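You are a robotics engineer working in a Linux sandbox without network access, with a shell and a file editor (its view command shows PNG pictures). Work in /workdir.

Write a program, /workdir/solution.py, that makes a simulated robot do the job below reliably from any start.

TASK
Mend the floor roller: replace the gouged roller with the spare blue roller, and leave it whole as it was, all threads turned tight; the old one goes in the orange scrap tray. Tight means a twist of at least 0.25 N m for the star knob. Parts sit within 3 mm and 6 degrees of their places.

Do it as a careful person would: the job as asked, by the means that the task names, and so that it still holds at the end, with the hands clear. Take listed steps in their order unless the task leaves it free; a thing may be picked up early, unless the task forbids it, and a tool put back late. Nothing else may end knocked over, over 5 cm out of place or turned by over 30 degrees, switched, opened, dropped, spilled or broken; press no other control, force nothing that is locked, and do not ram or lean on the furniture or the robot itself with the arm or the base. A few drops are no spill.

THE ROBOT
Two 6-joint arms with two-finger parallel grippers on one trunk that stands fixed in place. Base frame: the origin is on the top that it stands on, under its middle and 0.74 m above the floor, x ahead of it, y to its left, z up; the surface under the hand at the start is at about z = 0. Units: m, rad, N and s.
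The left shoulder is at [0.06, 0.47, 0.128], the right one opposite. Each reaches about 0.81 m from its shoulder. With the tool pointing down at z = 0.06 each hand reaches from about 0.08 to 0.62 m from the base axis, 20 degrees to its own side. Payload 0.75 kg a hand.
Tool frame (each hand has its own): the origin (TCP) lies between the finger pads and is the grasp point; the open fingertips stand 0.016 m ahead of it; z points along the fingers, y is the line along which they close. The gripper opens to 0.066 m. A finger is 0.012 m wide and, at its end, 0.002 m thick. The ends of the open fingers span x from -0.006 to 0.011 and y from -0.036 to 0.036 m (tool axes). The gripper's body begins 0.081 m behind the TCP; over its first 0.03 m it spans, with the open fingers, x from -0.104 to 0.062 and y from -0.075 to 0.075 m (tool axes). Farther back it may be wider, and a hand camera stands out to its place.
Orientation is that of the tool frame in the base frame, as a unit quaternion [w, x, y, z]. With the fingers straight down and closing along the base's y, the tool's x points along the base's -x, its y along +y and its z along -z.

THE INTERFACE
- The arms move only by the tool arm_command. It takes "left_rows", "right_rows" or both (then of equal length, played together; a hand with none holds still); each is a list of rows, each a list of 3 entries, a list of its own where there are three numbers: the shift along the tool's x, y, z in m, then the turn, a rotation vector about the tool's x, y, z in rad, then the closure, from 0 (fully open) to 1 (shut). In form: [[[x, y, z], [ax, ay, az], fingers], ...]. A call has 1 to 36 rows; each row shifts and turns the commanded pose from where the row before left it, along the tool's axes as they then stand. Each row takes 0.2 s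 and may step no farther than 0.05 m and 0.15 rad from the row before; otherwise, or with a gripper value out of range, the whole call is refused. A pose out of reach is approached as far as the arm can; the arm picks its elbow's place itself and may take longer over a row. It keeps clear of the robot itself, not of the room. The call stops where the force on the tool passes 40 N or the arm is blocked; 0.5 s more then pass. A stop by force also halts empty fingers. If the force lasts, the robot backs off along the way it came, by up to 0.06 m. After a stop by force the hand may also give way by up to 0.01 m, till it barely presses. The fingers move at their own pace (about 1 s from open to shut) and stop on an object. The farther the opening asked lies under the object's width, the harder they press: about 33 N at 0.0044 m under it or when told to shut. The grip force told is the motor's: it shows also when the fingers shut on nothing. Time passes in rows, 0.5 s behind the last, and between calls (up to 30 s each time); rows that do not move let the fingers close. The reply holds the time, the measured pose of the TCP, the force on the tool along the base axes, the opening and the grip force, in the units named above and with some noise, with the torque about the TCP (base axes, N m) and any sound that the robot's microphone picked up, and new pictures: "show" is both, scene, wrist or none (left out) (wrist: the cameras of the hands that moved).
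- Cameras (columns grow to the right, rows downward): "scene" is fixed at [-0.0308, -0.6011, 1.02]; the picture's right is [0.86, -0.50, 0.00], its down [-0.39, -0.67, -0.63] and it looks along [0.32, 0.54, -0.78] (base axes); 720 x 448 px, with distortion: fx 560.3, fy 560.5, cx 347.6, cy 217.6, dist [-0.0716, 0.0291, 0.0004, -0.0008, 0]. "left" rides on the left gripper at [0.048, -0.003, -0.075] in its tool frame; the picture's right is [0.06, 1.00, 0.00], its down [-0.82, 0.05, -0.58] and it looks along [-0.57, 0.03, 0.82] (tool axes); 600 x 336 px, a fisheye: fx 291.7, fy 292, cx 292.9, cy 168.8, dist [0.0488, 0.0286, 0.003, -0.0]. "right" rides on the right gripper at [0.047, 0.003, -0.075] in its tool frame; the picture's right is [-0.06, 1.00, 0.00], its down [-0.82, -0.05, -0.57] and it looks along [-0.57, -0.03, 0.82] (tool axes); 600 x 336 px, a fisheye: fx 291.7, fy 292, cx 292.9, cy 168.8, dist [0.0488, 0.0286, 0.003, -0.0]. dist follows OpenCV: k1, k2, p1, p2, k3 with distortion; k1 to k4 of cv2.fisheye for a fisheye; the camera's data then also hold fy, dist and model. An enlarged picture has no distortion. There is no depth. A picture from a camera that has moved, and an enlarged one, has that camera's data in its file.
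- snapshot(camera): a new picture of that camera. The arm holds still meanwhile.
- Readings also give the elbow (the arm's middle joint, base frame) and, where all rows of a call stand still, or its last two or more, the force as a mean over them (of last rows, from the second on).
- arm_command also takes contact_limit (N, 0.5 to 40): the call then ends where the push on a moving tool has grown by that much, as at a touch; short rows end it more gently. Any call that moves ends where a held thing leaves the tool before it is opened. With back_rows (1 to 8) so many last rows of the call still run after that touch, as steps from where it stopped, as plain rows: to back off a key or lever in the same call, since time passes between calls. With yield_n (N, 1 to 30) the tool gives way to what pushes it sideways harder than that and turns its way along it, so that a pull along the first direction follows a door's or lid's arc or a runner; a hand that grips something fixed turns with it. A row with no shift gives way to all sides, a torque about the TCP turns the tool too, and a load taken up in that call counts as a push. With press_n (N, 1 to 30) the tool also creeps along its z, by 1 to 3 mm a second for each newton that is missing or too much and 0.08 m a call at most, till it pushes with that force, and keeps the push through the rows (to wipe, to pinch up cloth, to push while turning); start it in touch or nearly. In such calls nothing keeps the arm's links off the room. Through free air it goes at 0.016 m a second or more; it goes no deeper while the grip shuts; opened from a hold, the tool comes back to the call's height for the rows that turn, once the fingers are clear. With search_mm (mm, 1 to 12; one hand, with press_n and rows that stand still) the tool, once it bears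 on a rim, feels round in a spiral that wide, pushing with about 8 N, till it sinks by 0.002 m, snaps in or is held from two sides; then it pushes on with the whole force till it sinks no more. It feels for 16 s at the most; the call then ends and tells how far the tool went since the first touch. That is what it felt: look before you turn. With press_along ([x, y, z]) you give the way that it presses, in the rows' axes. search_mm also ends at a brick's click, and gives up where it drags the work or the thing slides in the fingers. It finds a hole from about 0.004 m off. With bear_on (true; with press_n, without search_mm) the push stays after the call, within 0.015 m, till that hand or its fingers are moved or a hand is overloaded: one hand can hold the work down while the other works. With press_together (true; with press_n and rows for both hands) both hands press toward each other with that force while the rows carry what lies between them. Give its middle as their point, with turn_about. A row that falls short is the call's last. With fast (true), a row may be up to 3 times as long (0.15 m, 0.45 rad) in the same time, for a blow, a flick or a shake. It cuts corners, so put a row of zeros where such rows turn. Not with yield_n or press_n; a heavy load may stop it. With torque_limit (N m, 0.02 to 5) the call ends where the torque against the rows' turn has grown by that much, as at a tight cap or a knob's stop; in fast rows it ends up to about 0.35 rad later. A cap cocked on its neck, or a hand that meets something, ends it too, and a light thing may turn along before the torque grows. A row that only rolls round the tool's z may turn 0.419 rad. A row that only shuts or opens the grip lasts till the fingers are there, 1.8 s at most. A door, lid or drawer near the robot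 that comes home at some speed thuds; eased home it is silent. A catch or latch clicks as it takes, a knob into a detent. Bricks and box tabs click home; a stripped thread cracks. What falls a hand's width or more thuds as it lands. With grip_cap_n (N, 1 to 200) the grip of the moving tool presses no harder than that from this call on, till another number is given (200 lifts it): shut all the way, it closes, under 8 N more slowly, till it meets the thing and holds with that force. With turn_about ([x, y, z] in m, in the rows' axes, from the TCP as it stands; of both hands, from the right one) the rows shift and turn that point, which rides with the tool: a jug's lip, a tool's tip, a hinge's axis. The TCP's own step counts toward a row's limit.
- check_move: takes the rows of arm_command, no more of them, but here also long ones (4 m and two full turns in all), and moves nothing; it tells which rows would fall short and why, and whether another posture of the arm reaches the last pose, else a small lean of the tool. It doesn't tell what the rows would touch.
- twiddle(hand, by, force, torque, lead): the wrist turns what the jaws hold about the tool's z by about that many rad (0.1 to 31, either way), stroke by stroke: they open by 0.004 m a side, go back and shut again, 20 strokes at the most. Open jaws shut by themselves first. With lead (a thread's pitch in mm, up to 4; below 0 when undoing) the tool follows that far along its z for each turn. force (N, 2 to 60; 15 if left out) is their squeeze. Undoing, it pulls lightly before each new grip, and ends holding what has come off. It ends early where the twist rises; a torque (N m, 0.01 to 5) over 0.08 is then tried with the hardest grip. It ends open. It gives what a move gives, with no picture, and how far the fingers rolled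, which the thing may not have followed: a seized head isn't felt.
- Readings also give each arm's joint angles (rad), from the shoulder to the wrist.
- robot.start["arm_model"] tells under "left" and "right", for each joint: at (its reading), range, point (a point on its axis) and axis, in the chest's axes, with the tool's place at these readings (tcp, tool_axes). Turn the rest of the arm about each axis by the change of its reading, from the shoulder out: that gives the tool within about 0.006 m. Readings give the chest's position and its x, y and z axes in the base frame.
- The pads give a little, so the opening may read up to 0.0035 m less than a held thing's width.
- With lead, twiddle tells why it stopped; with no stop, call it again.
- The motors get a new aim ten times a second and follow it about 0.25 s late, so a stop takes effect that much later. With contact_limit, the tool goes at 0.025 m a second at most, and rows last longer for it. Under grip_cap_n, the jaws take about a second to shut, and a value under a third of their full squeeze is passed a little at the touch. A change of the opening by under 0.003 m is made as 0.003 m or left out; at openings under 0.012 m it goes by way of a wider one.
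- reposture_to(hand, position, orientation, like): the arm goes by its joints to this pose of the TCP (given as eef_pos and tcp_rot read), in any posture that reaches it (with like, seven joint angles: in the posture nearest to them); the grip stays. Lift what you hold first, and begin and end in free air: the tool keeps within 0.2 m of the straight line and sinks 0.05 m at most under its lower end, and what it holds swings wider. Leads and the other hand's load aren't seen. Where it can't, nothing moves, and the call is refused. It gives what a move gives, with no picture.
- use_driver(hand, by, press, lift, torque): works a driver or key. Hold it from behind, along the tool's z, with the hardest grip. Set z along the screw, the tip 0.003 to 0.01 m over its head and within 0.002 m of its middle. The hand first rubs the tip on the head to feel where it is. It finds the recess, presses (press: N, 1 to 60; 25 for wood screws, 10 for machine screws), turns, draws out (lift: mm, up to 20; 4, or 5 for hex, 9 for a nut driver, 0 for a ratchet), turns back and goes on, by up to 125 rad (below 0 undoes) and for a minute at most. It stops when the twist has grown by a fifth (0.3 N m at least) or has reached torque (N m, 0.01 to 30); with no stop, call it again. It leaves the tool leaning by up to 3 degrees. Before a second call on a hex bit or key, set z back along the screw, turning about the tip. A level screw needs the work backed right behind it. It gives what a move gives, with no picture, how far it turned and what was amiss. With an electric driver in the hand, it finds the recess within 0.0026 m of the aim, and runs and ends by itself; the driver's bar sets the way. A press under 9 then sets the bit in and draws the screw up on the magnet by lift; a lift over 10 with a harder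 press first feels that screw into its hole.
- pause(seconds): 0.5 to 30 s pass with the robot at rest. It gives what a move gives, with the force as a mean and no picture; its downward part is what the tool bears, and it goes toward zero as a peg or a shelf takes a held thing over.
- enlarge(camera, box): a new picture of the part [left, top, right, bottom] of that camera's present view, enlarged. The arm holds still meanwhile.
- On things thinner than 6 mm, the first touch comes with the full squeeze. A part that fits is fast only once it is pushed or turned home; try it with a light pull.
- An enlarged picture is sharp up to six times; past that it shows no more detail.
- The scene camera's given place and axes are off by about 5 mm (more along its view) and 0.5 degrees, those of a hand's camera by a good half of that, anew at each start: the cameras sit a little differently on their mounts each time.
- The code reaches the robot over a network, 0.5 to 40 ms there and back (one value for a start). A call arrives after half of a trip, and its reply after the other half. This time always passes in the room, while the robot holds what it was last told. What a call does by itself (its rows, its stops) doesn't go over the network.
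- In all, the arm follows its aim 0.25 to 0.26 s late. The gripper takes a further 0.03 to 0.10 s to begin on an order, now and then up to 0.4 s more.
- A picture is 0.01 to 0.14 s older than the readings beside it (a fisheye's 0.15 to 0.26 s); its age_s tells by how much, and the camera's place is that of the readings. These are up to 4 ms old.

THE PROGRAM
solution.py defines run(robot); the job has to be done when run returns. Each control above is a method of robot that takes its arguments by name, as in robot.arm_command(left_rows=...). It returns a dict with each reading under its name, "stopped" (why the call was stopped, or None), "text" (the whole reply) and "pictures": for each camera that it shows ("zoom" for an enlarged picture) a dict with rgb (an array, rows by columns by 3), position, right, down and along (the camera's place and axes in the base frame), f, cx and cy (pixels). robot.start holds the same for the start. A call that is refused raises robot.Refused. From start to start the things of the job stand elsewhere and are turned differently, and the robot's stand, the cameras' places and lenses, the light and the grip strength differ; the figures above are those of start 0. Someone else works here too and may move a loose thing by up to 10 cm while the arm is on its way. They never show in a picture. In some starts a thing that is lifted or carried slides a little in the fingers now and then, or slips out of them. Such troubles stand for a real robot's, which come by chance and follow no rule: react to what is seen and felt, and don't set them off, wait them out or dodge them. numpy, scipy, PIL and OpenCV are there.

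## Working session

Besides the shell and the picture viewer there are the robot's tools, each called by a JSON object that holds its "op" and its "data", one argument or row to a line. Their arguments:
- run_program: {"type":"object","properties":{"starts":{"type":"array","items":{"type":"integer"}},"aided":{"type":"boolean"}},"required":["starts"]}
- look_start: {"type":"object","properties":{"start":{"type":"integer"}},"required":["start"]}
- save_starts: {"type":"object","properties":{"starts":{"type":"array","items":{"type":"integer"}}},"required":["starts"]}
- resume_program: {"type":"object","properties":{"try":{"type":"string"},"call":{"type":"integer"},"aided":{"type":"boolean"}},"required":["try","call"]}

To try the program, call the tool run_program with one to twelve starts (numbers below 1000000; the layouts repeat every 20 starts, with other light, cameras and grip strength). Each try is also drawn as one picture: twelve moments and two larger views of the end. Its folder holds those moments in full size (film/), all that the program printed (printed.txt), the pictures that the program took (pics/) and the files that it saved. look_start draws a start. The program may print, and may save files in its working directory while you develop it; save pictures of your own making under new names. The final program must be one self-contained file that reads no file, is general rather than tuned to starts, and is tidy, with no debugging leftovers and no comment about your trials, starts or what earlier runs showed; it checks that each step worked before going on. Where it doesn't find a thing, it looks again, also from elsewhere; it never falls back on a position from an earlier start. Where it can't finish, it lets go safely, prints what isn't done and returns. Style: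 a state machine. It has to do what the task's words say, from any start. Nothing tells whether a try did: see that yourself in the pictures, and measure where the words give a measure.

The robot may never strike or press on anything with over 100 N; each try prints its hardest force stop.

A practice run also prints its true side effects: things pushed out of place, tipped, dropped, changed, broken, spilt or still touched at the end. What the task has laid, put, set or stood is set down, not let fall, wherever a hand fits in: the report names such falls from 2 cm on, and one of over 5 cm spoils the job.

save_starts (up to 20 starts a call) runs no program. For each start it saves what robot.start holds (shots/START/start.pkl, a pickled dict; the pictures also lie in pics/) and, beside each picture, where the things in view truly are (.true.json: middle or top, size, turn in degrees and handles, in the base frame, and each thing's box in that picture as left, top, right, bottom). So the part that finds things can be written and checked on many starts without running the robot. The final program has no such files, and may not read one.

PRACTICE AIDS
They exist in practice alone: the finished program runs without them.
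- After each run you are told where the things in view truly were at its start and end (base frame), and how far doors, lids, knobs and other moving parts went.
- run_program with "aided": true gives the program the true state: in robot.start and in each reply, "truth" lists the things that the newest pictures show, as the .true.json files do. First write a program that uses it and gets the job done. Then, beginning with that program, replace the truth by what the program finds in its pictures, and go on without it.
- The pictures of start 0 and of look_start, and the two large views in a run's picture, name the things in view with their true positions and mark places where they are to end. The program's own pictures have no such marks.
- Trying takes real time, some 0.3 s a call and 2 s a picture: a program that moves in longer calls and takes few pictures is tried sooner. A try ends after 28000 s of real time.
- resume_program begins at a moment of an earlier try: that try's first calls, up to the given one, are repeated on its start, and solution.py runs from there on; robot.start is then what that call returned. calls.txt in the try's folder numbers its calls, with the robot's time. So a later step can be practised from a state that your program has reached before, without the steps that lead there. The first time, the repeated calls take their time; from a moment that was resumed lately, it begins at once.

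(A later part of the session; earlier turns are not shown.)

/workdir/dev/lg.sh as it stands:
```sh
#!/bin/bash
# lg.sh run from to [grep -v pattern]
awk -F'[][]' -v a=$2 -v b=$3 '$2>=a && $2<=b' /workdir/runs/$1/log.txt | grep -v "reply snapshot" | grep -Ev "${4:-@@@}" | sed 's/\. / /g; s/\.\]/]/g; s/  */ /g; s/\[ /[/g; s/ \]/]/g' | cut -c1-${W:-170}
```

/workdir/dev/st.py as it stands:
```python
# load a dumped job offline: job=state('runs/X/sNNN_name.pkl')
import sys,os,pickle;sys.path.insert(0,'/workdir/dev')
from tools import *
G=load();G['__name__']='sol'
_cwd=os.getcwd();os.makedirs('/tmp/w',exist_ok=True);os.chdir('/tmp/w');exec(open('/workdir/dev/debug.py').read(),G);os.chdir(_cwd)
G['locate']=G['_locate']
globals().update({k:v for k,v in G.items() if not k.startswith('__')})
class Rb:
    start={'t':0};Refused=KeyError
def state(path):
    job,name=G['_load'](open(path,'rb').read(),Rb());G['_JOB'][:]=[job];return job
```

```bash
cd /workdir && for r in 41 45 57; do echo "--- $r"; grep -E "!!|stray at.*True" runs/043_start$r/log.txt | tail -14 | cut -c1-130; done; dev/py dev/why.py 043_start41 043_start57 | cut -c1-230; grep TRUTH runs/043_start45/log.txt | tail -1 | cut -c1-200
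```

```text
--- 41
[96]    !! Setback('the left arm was stopped: injected drop at row 3 of 21')
[112]    stray at [ 0.25  -0.165] True [ 0.2523 -0.1994  0.0034] 117 tipped 0.0
[112]    !! Setback('no arm can move the side plate')
[121]    stray at [ 0.245 -0.165] True [ 0.2521 -0.1996  0.0031] 117 tipped 0.0
[121]    !! Setback('no arm can move the side plate')
[122]    !! Setback('no arm can move the side plate')
[131]    stray at [ 0.245 -0.165] True [ 0.2522 -0.1994  0.0031] 117 tipped 0.0
[131]    !! Setback('no arm can move the side plate')
[132]    !! Setback('no arm can move the side plate')
[141]    stray at [ 0.245 -0.165] True [ 0.2518 -0.1995  0.0032] 117 tipped 0.0
[141]    !! Setback('no arm can move the side plate')
--- 45
[96]    !! Setback('the left arm was stopped: injected drop at row 3 of 26')
[129]    !! Setback('the left arm was stopped: injected drop at row 10 of 23')
[145]    stray at [0.32  0.335] True [0.3153 0.3334 0.0008] -0 tipped 0.0
[173]    !! Setback('the right arm was stopped: injected drop at row 11 of 20')
[248]    !! Setback('the gouged roller does not show')
[321]    !! Setback('the gouged roller does not show')
[397]    !! Setback('the gouged roller does not show')
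[470]    !! Setback('the gouged roller does not show')
[547]    !! Setback('the gouged roller does not show')
[619]    !! Setback('the gouged roller does not show')
--- 57
[139]    !! Setback('the left arm was stopped: injected drop at row 4 of 23')
[161]    stray at [0.325 0.185] True [0.3302 0.1921 0.002 ] 0 tipped 0.0
[193]    !! Setback('the left arm was stopped: injected drop at row 5 of 26')
[209]    stray at [ 0.225 -0.24 ] True [ 0.229  -0.2482  0.0022] 118 tipped 90
[310]    !! Setback('no arm can move the side plate')
[311]    !! Setback('no arm can move the side plate')
[320]    stray at [0.215 0.025] True [0.2372 0.035  0.0001] -167 tipped 0.0
[320]    !! Setback('no arm can move the side plate')
[321]    !! Setback('no arm can move the side plate')
[330]    stray at [0.215 0.02 ] True [0.2374 0.0352 0.0001] -167 tipped 0.0
[330]    !! Setback('no arm can move the side plate')
[331]    !! Setback('no arm can move the side plate')
[340]    stray at [0.215 0.025] True [ 0.2373  0.035  -0.0004] -167 tipped 0.0
[340]    !! Setback('no arm can move the side plate')
043_start41 side plate tray [ 252. -199.    3.] yaw 117 t 0.0 goal table jig [0.25 0.1 ]
  foreign 1 left far | r0.24 g-3#0 | r0.24 g-4#0 | far | far | far | far | far
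  foreign 1 right r0.67 g-3#0 | r0.83 g-3#0 | r0.52 g-4#0 | r0.67 g-4#0 | r0.75 g-4#0 | r0.69 g-4#1 | r0.69 g-4#0 | r0.91 g-4#0
  foreign 0 left far | r0.24 g-3#0 | r0.24 g-4#0 | far | far | far | far | far
  foreign 0 right r0.67 g-3#0 | r0.83 g-3#0 | r0.52 g-4#0 | r0.67 g-4#0 | r0.75 g-4#0 | r0.69 g-4#1 | r0.69 g-4#0 | r0.91 g-4#0
043_start57 side plate table [237.  35.  -0.] yaw -167 t 0.0 goal axle jig [0.24 0.1 ]
  foreign 1 left r0.57 g-42#15 | r0.65 g-7#1 | r0.66 g-7#0 | r0.59 g-42#15 | r0.70 g-8#0 | r0.68 g-28#15 | r0.67 g-30#15 | r0.70 g-8#1
  foreign 1 right r0.19 g-30#6 | r0.62 g-7#1 | r0.62 g-7#0 | r0.23 g-30#7 | r0.56 g-8#0 | r0.46 g-19#8 | r0.44 g-30#10 | r0.58 g-8#1
  foreign 0 left r0.57 g-42#15 | r0.65 g-7#1 | r0.66 g-7#0 | r0.59 g-42#15 | r0.70 g-8#0 | r0.68 g-28#15 | r0.67 g-30#15 | r0.70 g-8#1
  foreign 0 right r0.19 g-30#6 | r0.62 g-7#1 | r0.62 g-7#0 | r0.23 g-30#7 | r0.56 g-8#0 | r0.46 g-19#8 | r0.44 g-30#10 | r0.58 g-8#1
[623]    TRUTH {'name': 'gouged roller', 'centre': [0.416, -0.191, 0.028], 'size': [0.05, 0.048, 0.058], 'yaw': -73.0, 'tilt': 90, 'foot_top_z': [-0.006, 0.062]}
```

```bash
cd /workdir && grep -E "stray at" runs/043_start45/log.txt | sed -n 2,16p | cut -c1-60 | tr '\n' ';'; echo; W=130 dev/lg.sh 043_start45 180 200 "TRUTH|sync|travel" | grep -vE "colour.*share 0.0" | tail -22
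```

```text
[189]    stray at [ 0.4  -0.19] False;[192]    stray at [0.275 0.06 ] False;[208]    stray at [ 0.38  -0.205] False;[211]    stray at [0.305 0.295] False;[215]    stray at [ 0.41  -0.165] False;[218]    stray at [0.27  0.085] False;[238]    stray at [ 0.385 -0.17 ] False;[242]    stray at [ 0.41  -0.215] False;[245]    stray at [0.485 0.545] False;[248]    stray at [0.28 0.3 ] False;[261]    stray at [0.27 0.06] False;[265]    stray at [ 0.4  -0.19] False;[269]    stray at [0.455 0.535] False;[284]    stray at [0.485 0.545] False;[288]    stray at [ 0.4   -0.165] False;
[180] fit 54 ROLLER score 0.12 n 195 moved [-0.4 -0.4 -2.9] [12.6 -35.3 0]
[180] seated gouged roller 0.12 [-0.4 -0.4 227.1] tilt [-32.8 -11.7] yaw 1
[181] fit 55 ROLLER score 0.11 n 192 moved [-0.3 -0.4 -2] [12.8 -35.8 -0]
[181] seated gouged roller 0.11 [-0.3 -0.4 209] tilt [-33.2 -11.9] yaw 1
[181] == search gouged roller -> tray right t 328 cpu 28
[189] colour gouged roller 0.0 share 0.26 seen 1.00 b-r 0.39
[189] colour gouged roller 90 share 0.14 seen 1.00 b-r 0.24
[189] colour gouged roller 90 share 0.12 seen 1.00 b-r 0.25
[189] colour gouged roller 90 share 0.18 seen 1.00 b-r 0.12
[189] colour gouged roller 90 share 0.41 seen 1.00 b-r 0.69
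[189] colour gouged roller 90 share 0.27 seen 1.00 b-r 0.47
[189] colour gouged roller 90 share 0.24 seen 1.00 b-r 0.32
[189] fit 63 ROLLER score 0.25 n 132 moved [-1.5 1.6 0.8] [2.6 2.4 -0.1]
[189] colour gouged roller 90 share 0.33 seen 1.00 b-r 0.50
[189] fit 64 ROLLER score 0.82 n 116 moved [0.7 -0.2 -0.7] [-0.1 -1.5 1.8]
[189] colour gouged roller 90 share 0.14 seen 1.00 b-r 0.24
[189] fit 65 ROLLER score 0.82 n 116 moved [0.7 0.2 -0.7] [-0.1 -1.5 1.8]
[189] colour gouged roller 90 share 0.14 seen 1.00 b-r 0.24
[189] fit 66 ROLLER score 0.19 n 113 moved [0.1 0.3 -0.3] [0.3 0.3 0]
[189] colour gouged roller 90 share 0.43 seen 1.00 b-r 0.68
[189] stray at [0.4 -0.19] False
[192] stray at [0.275 0.06] False
```

```bash
cd /workdir && wc -l src/*.py && cat dev/build.sh && cat dev/mk.sh
```

```text
    98 src/a_geometry.py
   293 src/b_vision.py
    69 src/c_kinematics.py
    59 src/d_shapes.py
   284 src/e_arm.py
   137 src/f_table.py
   115 src/g_parts.py
   115 src/h_room.py
   318 src/i_place.py
   641 src/j_job.py
  2129 total
#!/bin/bash
# build.sh [extra main file] : dev build ; build.sh final : clean build
cd /workdir
if [ "$1" = final ]; then cat src/*.py > solution.py
elif [ -n "$1" ]; then cat src/*.py "$@" dev/debug.py > solution.py
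else cat src/*.py dev/debug.py > solution.py; fi
python3 -m py_compile solution.py && wc -l solution.py
#!/bin/bash
# mk.sh [stop-expression of job,name] [resume pickle]
cd /workdir; : > /tmp/extra.py
[ -n "$1" ] && echo "_STOP=lambda job,name: $1" >> /tmp/extra.py
[ -n "$2" ] && echo "_RESUME='$(base64 -w0 $2)'" >> /tmp/extra.py
dev/build.sh /tmp/extra.py
```

```bash
cd /workdir && cat src/i_place.py
```

```text
# ---------------------------------------------------------------- what is known of the workplace

# Outlines and heights, in the jig's frame, of its board, the axle with its rollers, the post and the handle.
JIG_BLOCKS = [((-0.045, 0.2, 0.05, 0), BOARD_TOP), ((0, 0, 0, 0.025), 0.23), ((0.03, 0.06, 0.02, 0), 0.225),
              ((0.035, 0.315, 0.03, 0), 0.135)]
MAST_BLOCKS = [((0, 0, 0, 0.05), 0.09), ((-0.03, -0.005, 0, 0.025), 0.17), ((-0.1, -0.035, 0, 0.025), 0.39)]
TRAY_WALLS = [((0.07, 0.075, 0.06, 0), 0), ((0.07, 0.075, 0.06, 0), 180), ((0.055, 0.06, 0.075, 0), 90),
              ((0.055, 0.06, 0.075, 0), 270)]
ARM_BASE = (-0.1, 0.0, 0, 0.09), 0.15
JIG_EXTENT = np.vstack([block((-0.045, 0.2), (-0.05, 0.05), (0,)),
                        block((-0.025, 0.058), (-0.025, 0.025), (STUD_TOP,))])
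FOUND = 0.4    # the least share of an outline that lies on edges where the thing is truly there


class Workplace:
    """The arms, the parts and the table, with the looks that keep the knowledge of them up to date."""

    def __init__(self, robot):
        self.robot = robot
        self.arms = [Arm(robot, 'left'), Arm(robot, 'right')]
        self.calibration = Calibration(self.arms)
        self.knob = Part('star knob', KNOBS, 0.219)
        self.plate = Part('side plate', PLATES, POST_TOP)
        self.roller = Part('outer roller', ROLLERS, 0.152)
        self.spacer = Part('spacer', SPACERS, 0.144)
        self.gouged = Part('gouged roller', ROLLERS, 0.086)
        self.spare = Part('spare roller', ROLLERS, 0.086, 'unknown')
        self.parts = [self.knob, self.plate, self.roller, self.spacer, self.gouged, self.spare]
        for part in self.parts:
            part.frame = placed(0, 0, part.seat)
        self.tray = None
        self.jig_found = False
        self.foreign = np.full(GRID.shape[:2], TALL)
        self.bare = np.zeros(GRID.shape[:2], bool)

    @property
    def jig(self):
        return self.calibration.jig

    def other(self, arm):
        return self.arms[arm is self.arms[0]]

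    def absolute(self, where, frame):
        """Frames on the axle are kept in the jig's axes, all others in the base frame."""
        return self.jig @ frame if where == 'axle' else frame

    def spot(self, part):
        return self.absolute(part.where, part.frame)

    def blocks(self, without=()):
        """Outline, frame and height of each known thing on the table."""
        out = [(outline, np.eye(4), top) for outline, top in MAST_BLOCKS]
        out += [(ARM_BASE[0], pose(arm.chain.shoulder), ARM_BASE[1]) for arm in self.arms]
        if self.jig_found and 'axle' not in without:
            out += [(outline, self.jig, top) for outline, top in JIG_BLOCKS]
            out += [(KNOBS.outline, self.jig, self.knob.frame[2, 3] + KNOBS.height)] * (self.knob.where == 'axle')
        if self.tray is not None:
            out.append((TRAY, self.tray, 0.006))
            out += [(outline, self.tray @ placed(0, 0, 0, yaw * DEG), TRAY_RIM) for outline, yaw in TRAY_WALLS]
        return out + [(part.kind.outline, part.frame, part.kind.height + 0.004) for part in self.parts
                      if part.where in ('table', 'tray') and part not in without]

    def taken(self, margin):
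        return np.any([footprint(outline, frame, margin) for outline, frame, _ in self.blocks()], axis=0)

    def ground(self, place):
        """What bears a thing at a place, and at what height."""
        if footprint(TRAY, self.tray, 0.0, place):
            return 'tray', TRAY_FLOOR
        return 'table', BOARD_TOP * footprint(JIG_BLOCKS[0][0], self.jig, 0.0, place)

    def obstacles(self, without=(), foreign=True, overhangs=False):
        """The known things and the `foreign` ones; with `overhangs`, also the room that large ones may lean into."""
        heights = np.where(OUTSKIRTS, 0.4, self.foreign) * foreign
        if overhangs:
            large = cv2.morphologyEx((self.foreign > 0.2).astype(np.uint8), cv2.MORPH_OPEN, np.ones((9, 9), np.uint8))
            heights = np.maximum(heights, TALL * (CELL * cv2.distanceTransform(1 - large, cv2.DIST_L2, 5) < 0.13))
        for outline, frame, top in self.blocks(without):
            heights = np.maximum(heights, footprint(outline, frame, CELL / 2) * top)
        return Obstacles(heights)

    def vacant(self):
        """The cells on which a lost part could lie."""
        fixed = [footprint(outline, frame, 0.008) for outline, frame, _ in self.blocks(['axle', *self.parts])
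                 if frame is not self.tray]
        return ~np.any(fixed + [OUTSKIRTS], axis=0)

    def neighbours(self, place, margin):
        """The loose parts that are thought to be at a place or within a margin of it."""
        return [part for part in self.parts
                if part.where in ('table', 'tray') and footprint(part.kind.outline, part.frame, margin, place)]

    def chart(self, views):
        """Notes where the table is bare, and the heights of what is none of the known things."""
        self.bare |= bare_table(views)
        self.foreign = np.minimum(self.foreign, relief(views)) * ~self.taken(0.03)

    # ------------------------------------------------------------ pictures

    def covers(self, arm, load=True):
        """What rides with a hand's camera and may hide things from it."""
        back = inverse(arm.mount)
        out = [(finger_shape(arm.opening), back, 1 * MM)]
        if arm.load and load:
            out.append((arm.load.kind.shape, back @ arm.hold @ arm.load.kind.lie, 1.5 * MM))
        return out

    def overview(self, arm=None):
        """A wide picture from a hand, or else from the scene camera."""
        name = arm.name if arm else 'scene'
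        view = View(self.robot.snapshot(camera=name)['pictures'][name])
        plain = MIDDLE & self.bare if self.bare.any() else MIDDLE
        if not arm:
            return Overview(view, lambda: view.told, plain)
        q = arm.q.copy()
        return Overview(view, lambda: arm.chain.forward(q + arm.errors[:6]) @ arm.mount, plain,
                        [(shape, frame, 4 * MM) for shape, frame, _ in self.covers(arm)])

    def close_up(self, arm, points, margin=25):
        pixels = arm.lens.project(carry(inverse(arm.camera), points))
        low = np.clip(pixels.min(axis=0) - margin, 0, arm.lens.size - 60)
        high = np.clip(pixels.max(axis=0) + margin, low + 60, arm.lens.size)
        return View(self.robot.enlarge(camera=arm.name, box=[int(v) for v in (*low, *high)])['pictures']['zoom'])

    def assembly(self, without=None):
        """The roller's frame with the parts that are on its axle."""
        return FRAME + [solid for part in self.parts if part.where == 'axle' and part is not without
                        for solid in moved(part.kind.shape, part.frame, part is not self.knob)]

    # ------------------------------------------------------------ looks

    def sight_fingers(self, arm):
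        """Finds where the camera sits on its hand."""
        shape = finger_shape(arm.opening)
        tips = np.vstack([shape[0].corners[:4], shape[2].corners[:4], [-0.015, 0, -0.02]])
        view = self.close_up(arm, carry(arm.tool, tips))
        frame, covariance = self.calibration.expect(lambda: inverse(arm.mount))
        fit = locate(view, shape, frame, 2 * covariance + spread(0.3 * MM, 0.05 * DEG))
        if fit.score > FOUND:
            self.calibration.update(arm, lambda: inverse(arm.mount), fit, spread(0.2 * MM, 0.1 * DEG))
        return fit.score > FOUND

    def tray_in_place(self, arm):
        tray = find_tray([self.overview(arm)], 0.15)
        return tray is not None and np.linalg.norm(tray[:2, 3] - self.tray[:2, 3]) < 0.025

    def stands_in_tray(self, arm, part):
        view, round_it = self.overview(arm), carry(part.frame, ring(part.kind.radius + 0.01, 0))
        return view.shows('orange', round_it).sum() > view.shows('bare', round_it).sum()

    def fit_jig(self, arm, view, without=None):
        """Seeks the jig where it is expected, and then leaning about its top, which a fit may match alone."""
        shape, covers = self.assembly(without), self.covers(arm)
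        frame, covariance = self.calibration.expect(lambda: inverse(arm.camera) @ self.jig)
        fit = locate(view, shape, frame, 2 * covariance + spread(1 * MM, 0.2 * DEG), covers)
        if fit.score < 0.7:
            other = locate(view, shape, fit.frame, spread(3 * MM, 3 * DEG, (0, 0, 0.2)), covers)
            return other if other.score > fit.score + 0.04 else fit
        return fit

    def adopt_jig(self, arm, fit):
        self.calibration.update(arm, lambda: inverse(arm.camera) @ self.jig, fit,
                                spread(0.15 * MM, 0.05 * DEG, (0, 0, 0.2)))

    def sight_jig(self, arm, without=None):
        """Renews the arm's calibration by the jig, and tells whether that shows."""
        self.calibration.age(arm)
        fit = self.fit_jig(arm, self.close_up(arm, carry(self.jig, JIG_EXTENT), 12), without)
        if fit.score > FOUND:
            self.adopt_jig(arm, fit)
        return fit.score > FOUND

    def discover_jig(self, arm, place):
        """Looks for the jig near a place, whichever way its handle points."""
        self.calibration.place[:2] = place
        view, best = self.close_up(arm, carry(placed(*place), block((-0.2, 0.2), (-0.2, 0.2), (0,)))), (Fit(None), 0.0)
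        for yaw in sorted(np.arange(-175, 180, 25) * DEG, key=abs):
            self.calibration.place[3] = yaw
            best = max(best, (self.fit_jig(arm, view), yaw), key=lambda pair: pair[0].score)
            if best[0].score > 0.55:
                break
        self.jig_found = best[0].score > 0.45
        if self.jig_found:
            self.calibration.place[3] = best[1]
            self.adopt_jig(arm, best[0])

    def picture_of(self, arm, kind, frame, doubt):
        return self.close_up(arm, np.vstack([shift + carry(frame @ kind.lie, kind.corners)
                                             for shift in block((-2, 2), (-2, 2), (0,)) * doubt]))

    def fit_part(self, arm, view, part, kind, frame, covariance):
        """The score and the frame of the best fit of a part that is expected to lie as `kind`, near `frame`."""
        back, own = inverse(arm.camera), adjoint(inverse(kind.lie))
        others = self.covers(arm, part is not arm.load) + [(self.assembly(part), back @ self.jig, -0.3 * MM)]
        rolls, slack = ((0, -20, 20), 7 * DEG) if part is self.knob else ((0,), 1e-4)
        prior, covariance = back @ frame @ kind.lie, own @ covariance @ own.T + spread(0, (1e-4, 1e-4, slack))
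        fit = max((locate(view, kind.shape, prior @ placed(0, 0, 0, roll * DEG), covariance, others)
                   for roll in rolls), key=SCORE)
        unroll = placed(0, 0, 0, -yaw_of(inverse(prior) @ fit.frame) * (kind.shape is not PLATE))
        return fit.score, arm.camera @ fit.frame @ unroll @ inverse(kind.lie)

    def fit_resting(self, arm, view, part, kind, frame, doubt):
        """The same for a part that rests on the table or in the tray."""
        yaw = min(3 * DEG + 15 * doubt, 12 * DEG) * kind.has_heading
        lean = 2 * DEG if kind.tipped and not kind.on_edge else 0.7 * DEG
        covariance = spread([doubt, doubt, 0.5 * MM + 0.3 * doubt], [lean, lean, yaw])
        score, found = self.fit_part(arm, view, part, kind, frame, covariance)
        return score, placed(*found[:3, 3], yaw_of(found))

    def sight_resting(self, arm, part):
        """Renews the frame of a part on the table or in the tray, and tells whether it is there."""
        view = self.picture_of(arm, part.kind, part.frame, part.doubt)
        score, frame = self.fit_resting(arm, view, part, part.kind, part.frame, part.doubt)
        if score > FOUND:
            part.frame, part.doubt = frame, 0.002
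        return score > FOUND

    def coloured_like(self, wide, part, kind, frame):
        """Tells whether a wide picture shows the part's material inside its outline."""
        inner = (carry(kind.lie, kind.corners) + kind.middle) / 2
        if kind.on_edge:
            inner[:, 1:] = 0, kind.height    # its top edge, as its upright faces may mirror the table
        return wide.shows(kind.material, carry(frame, inner)).mean() > (0.3 if part is self.gouged else 0.6)

    @staticmethod
    def clutter(wide, kind, frame):
        """The share of grey round an outline; it is large where the leaflet or the floor has only feigned a part."""
        height = frame[2, 3] + kind.height
        round_it = footprint(kind.outline, frame, 0.02) & ~footprint(kind.outline, frame, 0.008)
        return wide.shows('grey', height)[round_it].sum() / max(wide.pixels(height)[1][round_it].sum(), 1)

    def marked_like(self, arm, view, part, frame):
        """Tells whether a roller's side is as marked, or as clean, as that of this part."""
        side = np.vstack([ring(0.025, z) for z in np.linspace(0.01, 0.05, 9)])
        frame = inverse(arm.camera) @ frame
        side = side[np.sum(unit(inverse(frame)[:3, 3] - side) * unit(side * [1, 1, 0]), axis=1) > 0.2]
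        if len(side) < 30:
            return True
        red, _, blue = view.sample(view.project(carry(frame, side))).T
        clean = np.mean(blue - red > 0.2)
        return clean < 0.93 if part is self.gouged else clean > 0.75

    def sight_stray(self, arm, part, place):
        """Tells whether a lost part is near a place, lying any way, and notes how."""
        vacant, wide, known = self.vacant(), self.overview(arm), self.obstacles(foreign=False)
        near = np.linalg.norm(GRID - place, axis=-1) < 0.04
        leads = [(kind, placed(*spot, self.ground(spot)[1])) for kind in part.kinds if not kind.penalty
                 for spot in find_loose([wide], kind, known, vacant & near)[:1]]
        if not leads:
            return False
        view = self.picture_of(arm, *leads[0], 0.018)

        def rate(kind, frame, doubt):
            score, frame = self.fit_resting(arm, view, part, kind, frame, doubt)
            centre = carry(frame, kind.middle)[:2]
            score *= vacant[cell_of(centre)] and self.coloured_like(wide, part, kind, frame)
            score -= 0.6 * self.clutter(wide, kind, frame) + 0.2 * kind.on_edge    # any straight edge half fits that
            score -= sum(1 if (other.kind.shape, other.kind.tipped) == (kind.shape, kind.tipped) else 0.25
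                         for other in self.neighbours(centre, 0.008))
            return score - ((frame[2, 3] - self.ground(centre)[1]) / 0.025) ** 2, frame, kind

        fits = []
        for kind, middle in leads:
            count = 1 if len(kind.turns) > 2 else 12
            fits += [rate(kind, middle @ turn @ pose(-kind.middle * [1, 1, 0]), 0.01)
                     for turn in turns(count)[:math.ceil(count / len(kind.turns))]]
        fits = [rate(kind, frame, 0.003) for _, frame, kind in sorted(fits, key=FIRST)[-4:]]
        score, frame, kind = max(fits, key=FIRST)
        if score < FOUND or kind.shape is ROLLER and not self.marked_like(arm, view, part, frame @ kind.lie):
            return False
        centre = carry(frame, kind.middle)[:2]
        for pushed in self.neighbours(centre, 0.015):
            pushed.doubt = 0.02
            if not self.sight_resting(arm, pushed) or pushed in self.neighbours(centre, 0.015):
                pushed.where = 'unknown'
        part.where, part.kind, part.frame, part.doubt = self.ground(frame[:2, 3])[0], kind, frame, 0.006
        self.chart([wide])
        return True

    def fit_on_axle(self, arm, part, frame, lean=DEG):
        """The score and the frame, in the jig's axes, of the best fit of a part that is on the axle near `frame`."""
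        frame, shift = self.jig @ frame, 1 * MM + 0.012 * (lean - DEG)
        covariance = spread([shift, shift, shift + MM * (part is self.knob)],
                            [lean, lean, lean * (part is self.plate) + 1e-4])
        view = self.picture_of(arm, part.kind, frame, shift * 2)
        score, found = self.fit_part(arm, view, part, part.kind, frame, covariance)
        return score, inverse(self.jig) @ found

    def sight_seated(self, arm, part):
        """The place in the jig's axes of a part on the axle, or None."""
        score, found = self.fit_on_axle(arm, part, part.frame)
        return found[:3, 3] if score > FOUND else None

    def sight_caught(self, arm, part):
        """Tells whether a lost part is on the axle, down on its seat or caught askew higher up, and notes how."""
        part.kind, yaw = part.kinds[0], yaw_of(part.frame) * (part.where == 'axle')
        wide, fits = self.overview(arm), []
        for height in (part.seat,) + part.kind.rims:
            frame = placed(0, 0, height, yaw)
            score, found = self.fit_on_axle(arm, part, frame, DEG if height == part.seat else 12 * DEG)
            if (score > FOUND and np.linalg.norm(found[:2, 3]) < 0.012
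                    and self.coloured_like(wide, part, part.kind, self.jig @ found)):
                fits.append((score + 0.1, frame) if height == part.seat and part is not self.knob else (score, found))
        if fits:
            part.where, part.frame = 'axle', max(fits, key=FIRST)[1]
        return bool(fits)

    def sight_load(self, arm):
        """Renews how the part in the hand lies between the fingers, and tells whether it shows there."""
        kind, frame = arm.load.kind, arm.tool @ arm.hold
        pinch = carry(inverse(arm.hold), (0, 0, 0.012))
        covariance = spread([3 * MM, 0.7 * MM, 3 * MM], [0.7 * DEG, 4 * DEG, DEG * kind.has_heading], pinch)
        score, found = self.fit_part(arm, self.picture_of(arm, kind, frame, 3 * MM), arm.load, kind, frame, covariance)
        if score > FOUND:
            arm.hold = inverse(arm.tool) @ found
        return score > FOUND
```

```bash
cd /workdir && sed -n 1,330p src/j_job.py
```

```text
# ---------------------------------------------------------------- the job

SWING = 60 * DEG              # of the hand to either side, as it turns the knob
RISE = 1.25 * MM / 3          # of the knob in one such stroke
CLEAR = STUD_TOP + 0.012      # a part's underside when it is clear of the axle
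SNUG, TIGHT = 0.3, 0.55       # twists (N m, with the joints' friction) at which the knob is seated, and is left
GOALS = {'table': 'aside', 'tray': 'in the scrap tray', 'axle': 'on the axle'}
TRIES = 6                     # setbacks allowed for each move of a part
STEPS = 250                   # states allowed in all; the job itself takes about 95

# Places of the tool, with heading and tilt, for the left arm; the right arm's are their mirror images.
REST = (0.3, 0.47, 0.36, 180, -10)
LOOKOUTS = [(0.22, 0.32, 0.37, -15, 45), (0.17, 0.17, 0.37, -10, 45)]
MORE_LOOKOUTS = [(0.33, 0.2, 0.37, -25, 45), (0.12, 0.24, 0.37, -20, 30)]


def station(arm, x, y, z, heading, tilt):
    side = arm.chain.side
    return pose((x, side * y, z), tool_axes(side * heading * DEG, tilt * DEG))


class Job:
    """A state machine: each state is a method that does one step, checks it, and gives the next state."""

    def __init__(self, robot):
        self.robot = robot
        self.site = site = Workplace(robot)
        self.moves = [(site.knob, 'table'), (site.plate, 'table'), (site.roller, 'table'), (site.spacer, 'table'),
                      (site.gouged, 'tray'), (site.spare, 'axle'), (site.spacer, 'axle'), (site.roller, 'axle'),
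                      (site.plate, 'axle'), (site.knob, 'axle')]
        self.arm = site.arms[1]
        self.grip = self.target = None    # the tool's pose in the part's frame, and the frame that the part is to get
        self.failed = []                  # tool poses at which taking the part has not worked
        self.surveyed = self.relay = self.given_up = False
        self.setbacks, self.steps = 0, STEPS

    @property
    def part(self):
        return self.moves[0][0]

    @property
    def goal(self):
        return self.moves[0][1]

    def run(self, state):
        while state:
            self.steps -= 1
            if self.steps < 0 or self.setbacks > TRIES:
                state = self.give_up
            try:
                state = state()
            except (Setback, self.robot.Refused, np.linalg.LinAlgError) as trouble:
                print('Setback in %s: %s' % (state.__name__, trouble))
                self.setbacks += 1
                state = self.recover if self.moves else self.give_up

    # ------------------------------------------------------------ getting about

    def travel(self, target, rest=2):
        """A part is carried as low as may be, since it can slip; the empty hand also shuns what may overhang."""
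        arm, balls, shunned = self.arm, hand_balls(self.arm.opening), None
        if arm.load:
            balls = np.vstack([balls, load_balls(arm.load.kind, arm.hold)])
        elif np.linalg.norm(target[:2, 3] - arm.tool[:2, 3]) > 0.04:
            shunned = self.site.obstacles(overhangs=True)
        arm.get_in_step()
        arm.follow(route(arm, target, balls, self.site.obstacles(), shunned), rest)

    def retire(self):
        self.travel(station(self.arm, *REST), 0)

    def use(self, arm):
        """One arm works at a time; the other waits over its own base."""
        if arm is not self.arm:
            self.retire()
            self.arm = arm

    def look_round(self, lookouts):
        views = []
        for lookout in lookouts:
            self.travel(station(self.arm, *lookout))
            views.append(self.site.overview(self.arm))
        return views

    def look_down_on(self, place, height, slant=False):
        """Brings the hand's camera over a place, or at a slant to it, and tells whether that is in reach."""
        arm, obstacles, best = self.arm, self.site.obstacles(overhangs=True), (30.0, None)
        for heading, (back, tilt) in itertools.product(np.arange(0, 360, 20) * DEG, ((0.05, 40), (0.11, 50))):
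            tool = placed(*place, 0, heading) @ pose((-back, 0, height), tool_axes(0, tilt * DEG))
            cost = strain(arm, [tool], hand_balls(OPEN), obstacles)
            if cost < best[0]:
                cost += (30 * (0.11 - back) if slant else 5 * back) + 0.3 * np.linalg.norm(arm.posture(tool) - arm.q)
                best = min(best, (cost, tool), key=FIRST)
        if best[1] is not None:
            self.travel(best[1])
        return best[1] is not None

    def held_height(self):
        return (inverse(self.site.jig) @ self.arm.tool @ self.arm.hold)[2, 3]

    def holding(self, kind):
        return abs(self.arm.opening - kind.width + 0.001) < 0.004 and self.arm.squeeze > 10

    # ------------------------------------------------------------ states: finding things

    def begin(self):
        for arm in self.site.arms:
            arm.reposture(arm.posture(station(arm, *REST)))
        return self.survey

    def survey(self):
        """Looks over the table from both hands, and finds the jig, the tray and the spare."""
        site = self.site
        views = [site.overview()]
        for arm in site.arms if self.setbacks % 2 else site.arms[::-1]:
            self.use(arm)
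            views += self.look_round(LOOKOUTS + MORE_LOOKOUTS * (self.setbacks > 0))
            if not site.sight_fingers(arm):
                raise Setback('the fingers do not show in the %s camera' % arm.name)
            for place in [site.jig[:2, 3]] if site.jig_found else find_stacks(views):
                if not self.look_down_on(place, 0.34):
                    continue
                if not site.jig_found:
                    site.discover_jig(arm, place)
                if site.jig_found and site.sight_jig(arm) and site.sight_jig(arm):
                    break
            else:
                raise Setback('the floor roller does not show')
        site.tray = find_tray(views)
        if site.tray is None:
            raise Setback('the scrap tray does not show')
        spares = find_loose(views, ROLLERS, site.obstacles(foreign=False), MIDDLE & ~site.taken(0.015))
        if not spares:
            raise Setback('the spare roller does not show')
        site.spare.where, site.spare.frame = 'table', placed(*spares[0])
        site.chart(views)
        self.surveyed, self.setbacks = True, 0
        return self.plan

    def search(self):
        """Looks for a part that is not where it was: first round its last place, then all over the table."""
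        site, part = self.site, self.part
        last = site.spot(part)[:2, 3]
        part.where, part.kind, part.frame = 'unknown', part.kinds[0], placed(*last)
        views, untried = [], site.vacant()
        for arm, lookouts in ((self.arm, None), (self.arm, LOOKOUTS), (site.other(self.arm), LOOKOUTS)):
            self.use(arm)
            if lookouts:
                views += self.look_round(lookouts + MORE_LOOKOUTS)
            else:
                self.look_down_on(last, 0.32)
                views += [site.overview(arm), site.overview()]
            if self.goal == 'tray' and find_tray(views) is not None:
                site.tray = find_tray(views)
            site.chart(views)
            for place in find_loose(views, part.kind, site.obstacles(foreign=False), untried):
                if self.look_down_on(place, 0.18, True) or self.look_down_on(place, 0.3):
                    if site.sight_stray(arm, part, place):
                        return self.go_on
                    untried &= np.linalg.norm(GRID - place, axis=-1) > 0.025
        raise Setback('the %s does not show' % part.name)

    # ------------------------------------------------------------ states: planning

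    def easiest(self, arm, kind, grip, where, frames, obstacles, near):
        """Of frames that the part may have, the one at which the arm handles it best: its cost, it, and the posture.
        Postures close to `near` are liked, as they make the carrying short."""
        best = math.inf, None, None
        steps = [np.eye(4), placed(0, 0, kind.standoff)]
        if where == 'axle':
            swings = (-SWING, SWING) if kind is KNOBS else (0,)
            steps += [placed(0, 0, CLEAR - frames[0][2, 3], yaw) for yaw in swings]
            leeway = max(kind.leeway, min(abs(yaw_of(frame)) for frame in frames))
            frames = [frame for frame in frames if abs(yaw_of(frame)) <= leeway]
        for frame in frames:
            poses = [self.site.absolute(where, frame) @ step @ grip for step in steps]
            cost = strain(arm, poses, hand_balls(kind.opening), obstacles)
            if cost < best[0]:
                q = arm.posture(poses[0])
                cost += 0.03 * np.mean([arm.posture(tool)[5] ** 2 for tool in poses])
                cost += 0 if near is None else 0.06 * np.sum((q - near) ** 2)
                cost += 4 * sum(np.all(np.abs(difference(poses[0], tool)) < [0.02] * 3 + [0.3] * 3)
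                                for tool in self.failed)
                best = min(best, (cost, frame, q), key=FIRST)
        return best

    def easiest_take(self, arm, kind, grip, near=None):
        part = self.part
        obstacles = self.site.obstacles([part, part.where])
        frames = [part.frame @ turn for turn in kind.turns]
        as_it_was = self.easiest(arm, kind, grip, part.where, frames[:1], obstacles, near)
        if part is self.site.plate and as_it_was[0] < 20:
            return as_it_was
        return self.easiest(arm, kind, grip, part.where, frames, obstacles, near)

    def easiest_put(self, arm, kind, grip, near):
        site, part = self.site, self.part
        obstacles = site.obstacles([part, self.goal])
        if self.goal != 'table':
            middle = placed(0, 0, part.seat) if self.goal == 'axle' else shifted(site.tray, UP * TRAY_FLOOR)
            return self.easiest(arm, kind, grip, self.goal, [middle @ turn for turn in turns(36)], obstacles, near)
        margin = obstacles.away[..., 0] - kind.radius
        free = MIDDLE & (GRID[..., 0] > 0.03) & (margin > 0.03) & (mean_under(site.bare, stamp((0, 0, 0, 0.05))) > 0.97)
        free &= np.linalg.norm(GRID - arm.chain.shoulder[:2], axis=-1) > 0.25
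        costs = np.linalg.norm(GRID - site.jig[:2, 3], axis=-1) / 0.25 + (np.maximum(0.08 - margin, 0) / 0.04) ** 2
        costs += np.maximum(0.05 - arm.chain.side * (GRID[..., 1] - site.jig[1, 3]), 0) / 0.1
        if site.spare.where == 'table' and part is not site.spare:
            costs += (np.maximum(0.17 - np.linalg.norm(GRID - site.spare.frame[:2, 3], axis=-1), 0) / 0.06) ** 2
        best = math.inf, None, None
        for place in itertools.islice(peaks(-costs - 100 * ~free, -50, 0.025), 60):
            if costs[cell_of(place)] < best[0]:
                frames = [placed(*place) @ turn @ pose(-kind.middle * [1, 1, 0]) for turn in turns(12)]
                if self.relay:
                    frames = [frame for frame in frames if any(
                        self.easiest(site.other(arm), kind, grasp, 'table', [frame @ turn for turn in kind.turns],
                                     obstacles, None)[0] < 5 for grasp in kind.grasps)]
                cost, frame, q = self.easiest(arm, kind, grip, 'table', frames, obstacles, near)
                best = min(best, (cost + costs[cell_of(place)], frame, q), key=FIRST)
        return best

    def retarget(self):
        """Chooses anew how the part in the hand is put down, and gives the cost of that."""
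        cost, self.target, _ = self.easiest_put(self.arm, self.part.kind, inverse(self.arm.hold), self.arm.q)
        return cost

    def set_aside_first(self, relay=False):
        """Puts in a move of the part to the table; with `relay`, to where the other arm can take it."""
        self.moves.insert(0, (self.part, 'table'))
        self.relay = relay

    def easiest_move(self):
        """The arm, the way to take the part, its frame, the grip and the target; or None."""
        part, best = self.part, (math.inf, None)
        ways = [(kind, grip) for kind in part.kinds if kind.tipped == part.kind.tipped for grip in kind.grasps]
        for arm, (kind, grip) in itertools.product(self.site.arms, ways):
            take, _, near = self.easiest_take(arm, kind, grip)
            if take + kind.penalty < best[0]:
                then, righting = kind.righted
                put, target, near = self.easiest_put(arm, then, inverse(righting) @ grip, near)
                take, frame, _ = self.easiest_take(arm, kind, grip, near)
                cost = take + put + kind.penalty + 0.7 * (arm is not self.arm)
                best = min(best, (cost, (arm, kind, frame, grip, target)), key=FIRST)
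        return best[1]

    def plan(self):
        """Chooses the arm for the next move, and how it takes the part and puts it down."""
        part, self.relay = self.part, False
        if part.kind.tipped and self.goal == 'axle':
            self.set_aside_first()
        move = self.easiest_move()
        if move is None and self.goal != 'table':
            self.set_aside_first(relay=True)
            move = self.easiest_move()
            self.moves = self.moves[move is None:]
        if move is None:
            raise Setback('no arm can move the %s' % part.name)
        arm, part.kind, part.frame, self.grip, self.target = move
        if part.handler is not arm:
            part.doubt = max(part.doubt, 0.008)
        self.use(arm)
        return self.find

    # ------------------------------------------------------------ states: taking a part

    def find(self):
        """Looks at the part from just above, till it is where the hand expects it."""
        site, arm, part = self.site, self.arm, self.part
        arm.width = part.kind.opening
        for _ in range(3):
            self.travel(shifted(site.spot(part), UP * part.kind.standoff) @ self.grip)
            before = inverse(arm.tool) @ site.spot(part)
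            if part.where == 'axle':
                if not site.sight_jig(arm):
                    raise Setback('the floor roller does not show')
                if part is site.knob:
                    self.sight_knob()
            elif not site.sight_resting(arm, part):
                return self.search
            shift = np.linalg.norm(difference(before, inverse(arm.tool) @ site.spot(part))[:3])
            if shift < 0.005:
                return self.grasp
            if shift > 0.02:
                return self.plan
        raise Setback('the %s does not stay in one place' % part.name)

    def sight_knob(self):
        knob = self.site.knob
        found = self.site.sight_seated(self.arm, knob)
        if found is None:
            raise Setback('the knob does not show on its stud')
        knob.frame = placed(0, 0, found[2], yaw_of(knob.frame))

    def grasp(self):
        site, arm, part = self.site, self.arm, self.part
        tool = site.spot(part) @ self.grip
        self.failed.append(tool)
        arm.move(shifted(tool, UP * 0.008), 0.012)
        arm.settle(shifted(tool, UP * 0.008), 1.5 * MM, tries=2)
        arm.move(tool, 0.004, free=False)
        if np.linalg.norm(arm.tool[:3, 3] - tool[:3, 3]) > 0.004:
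            raise Setback('the fingers do not get round the %s' % part.name)
        arm.grip(0.0)
        if not self.holding(part.kind):
            raise Setback('the fingers have not caught the %s' % part.name)
        self.failed.clear()
        if part is site.knob and part.where == 'axle':
            return self.screw if self.goal == 'axle' else self.unscrew
        self.take_up(site.spot(part))
        return self.lift

    def take_up(self, frame):
        """Notes that the part is in the hand, which has drawn it to the middle between the fingers."""
        arm, part = self.arm, self.part
        part.kind, righting = part.kind.righted
        arm.load, arm.hold = part, inverse(arm.tool) @ frame @ righting
        arm.hold[1, 3] -= carry(arm.hold, part.kind.middle)[1]
        part.where, part.frame = 'hand', frame

    def over_axle(self):
        return np.linalg.norm((inverse(self.site.jig) @ self.arm.tool @ self.arm.hold)[:2, 3]) < 0.015

    def lift(self):
        """Takes the part up; one that sticks on the axle would drag the frame along, so it is put back and let go."""
        arm, kind, on_axle = self.arm, self.part.kind, self.over_axle()
        rise = max(CLEAR + 0.003 - self.held_height(), 0.005) if on_axle else 0.03
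        way_up = climb(arm, arm.tool, arm.tool[2, 3] + rise, 0.012)
        arm.follow(way_up)
        if on_axle and self.held_height() < CLEAR - 0.004:
```

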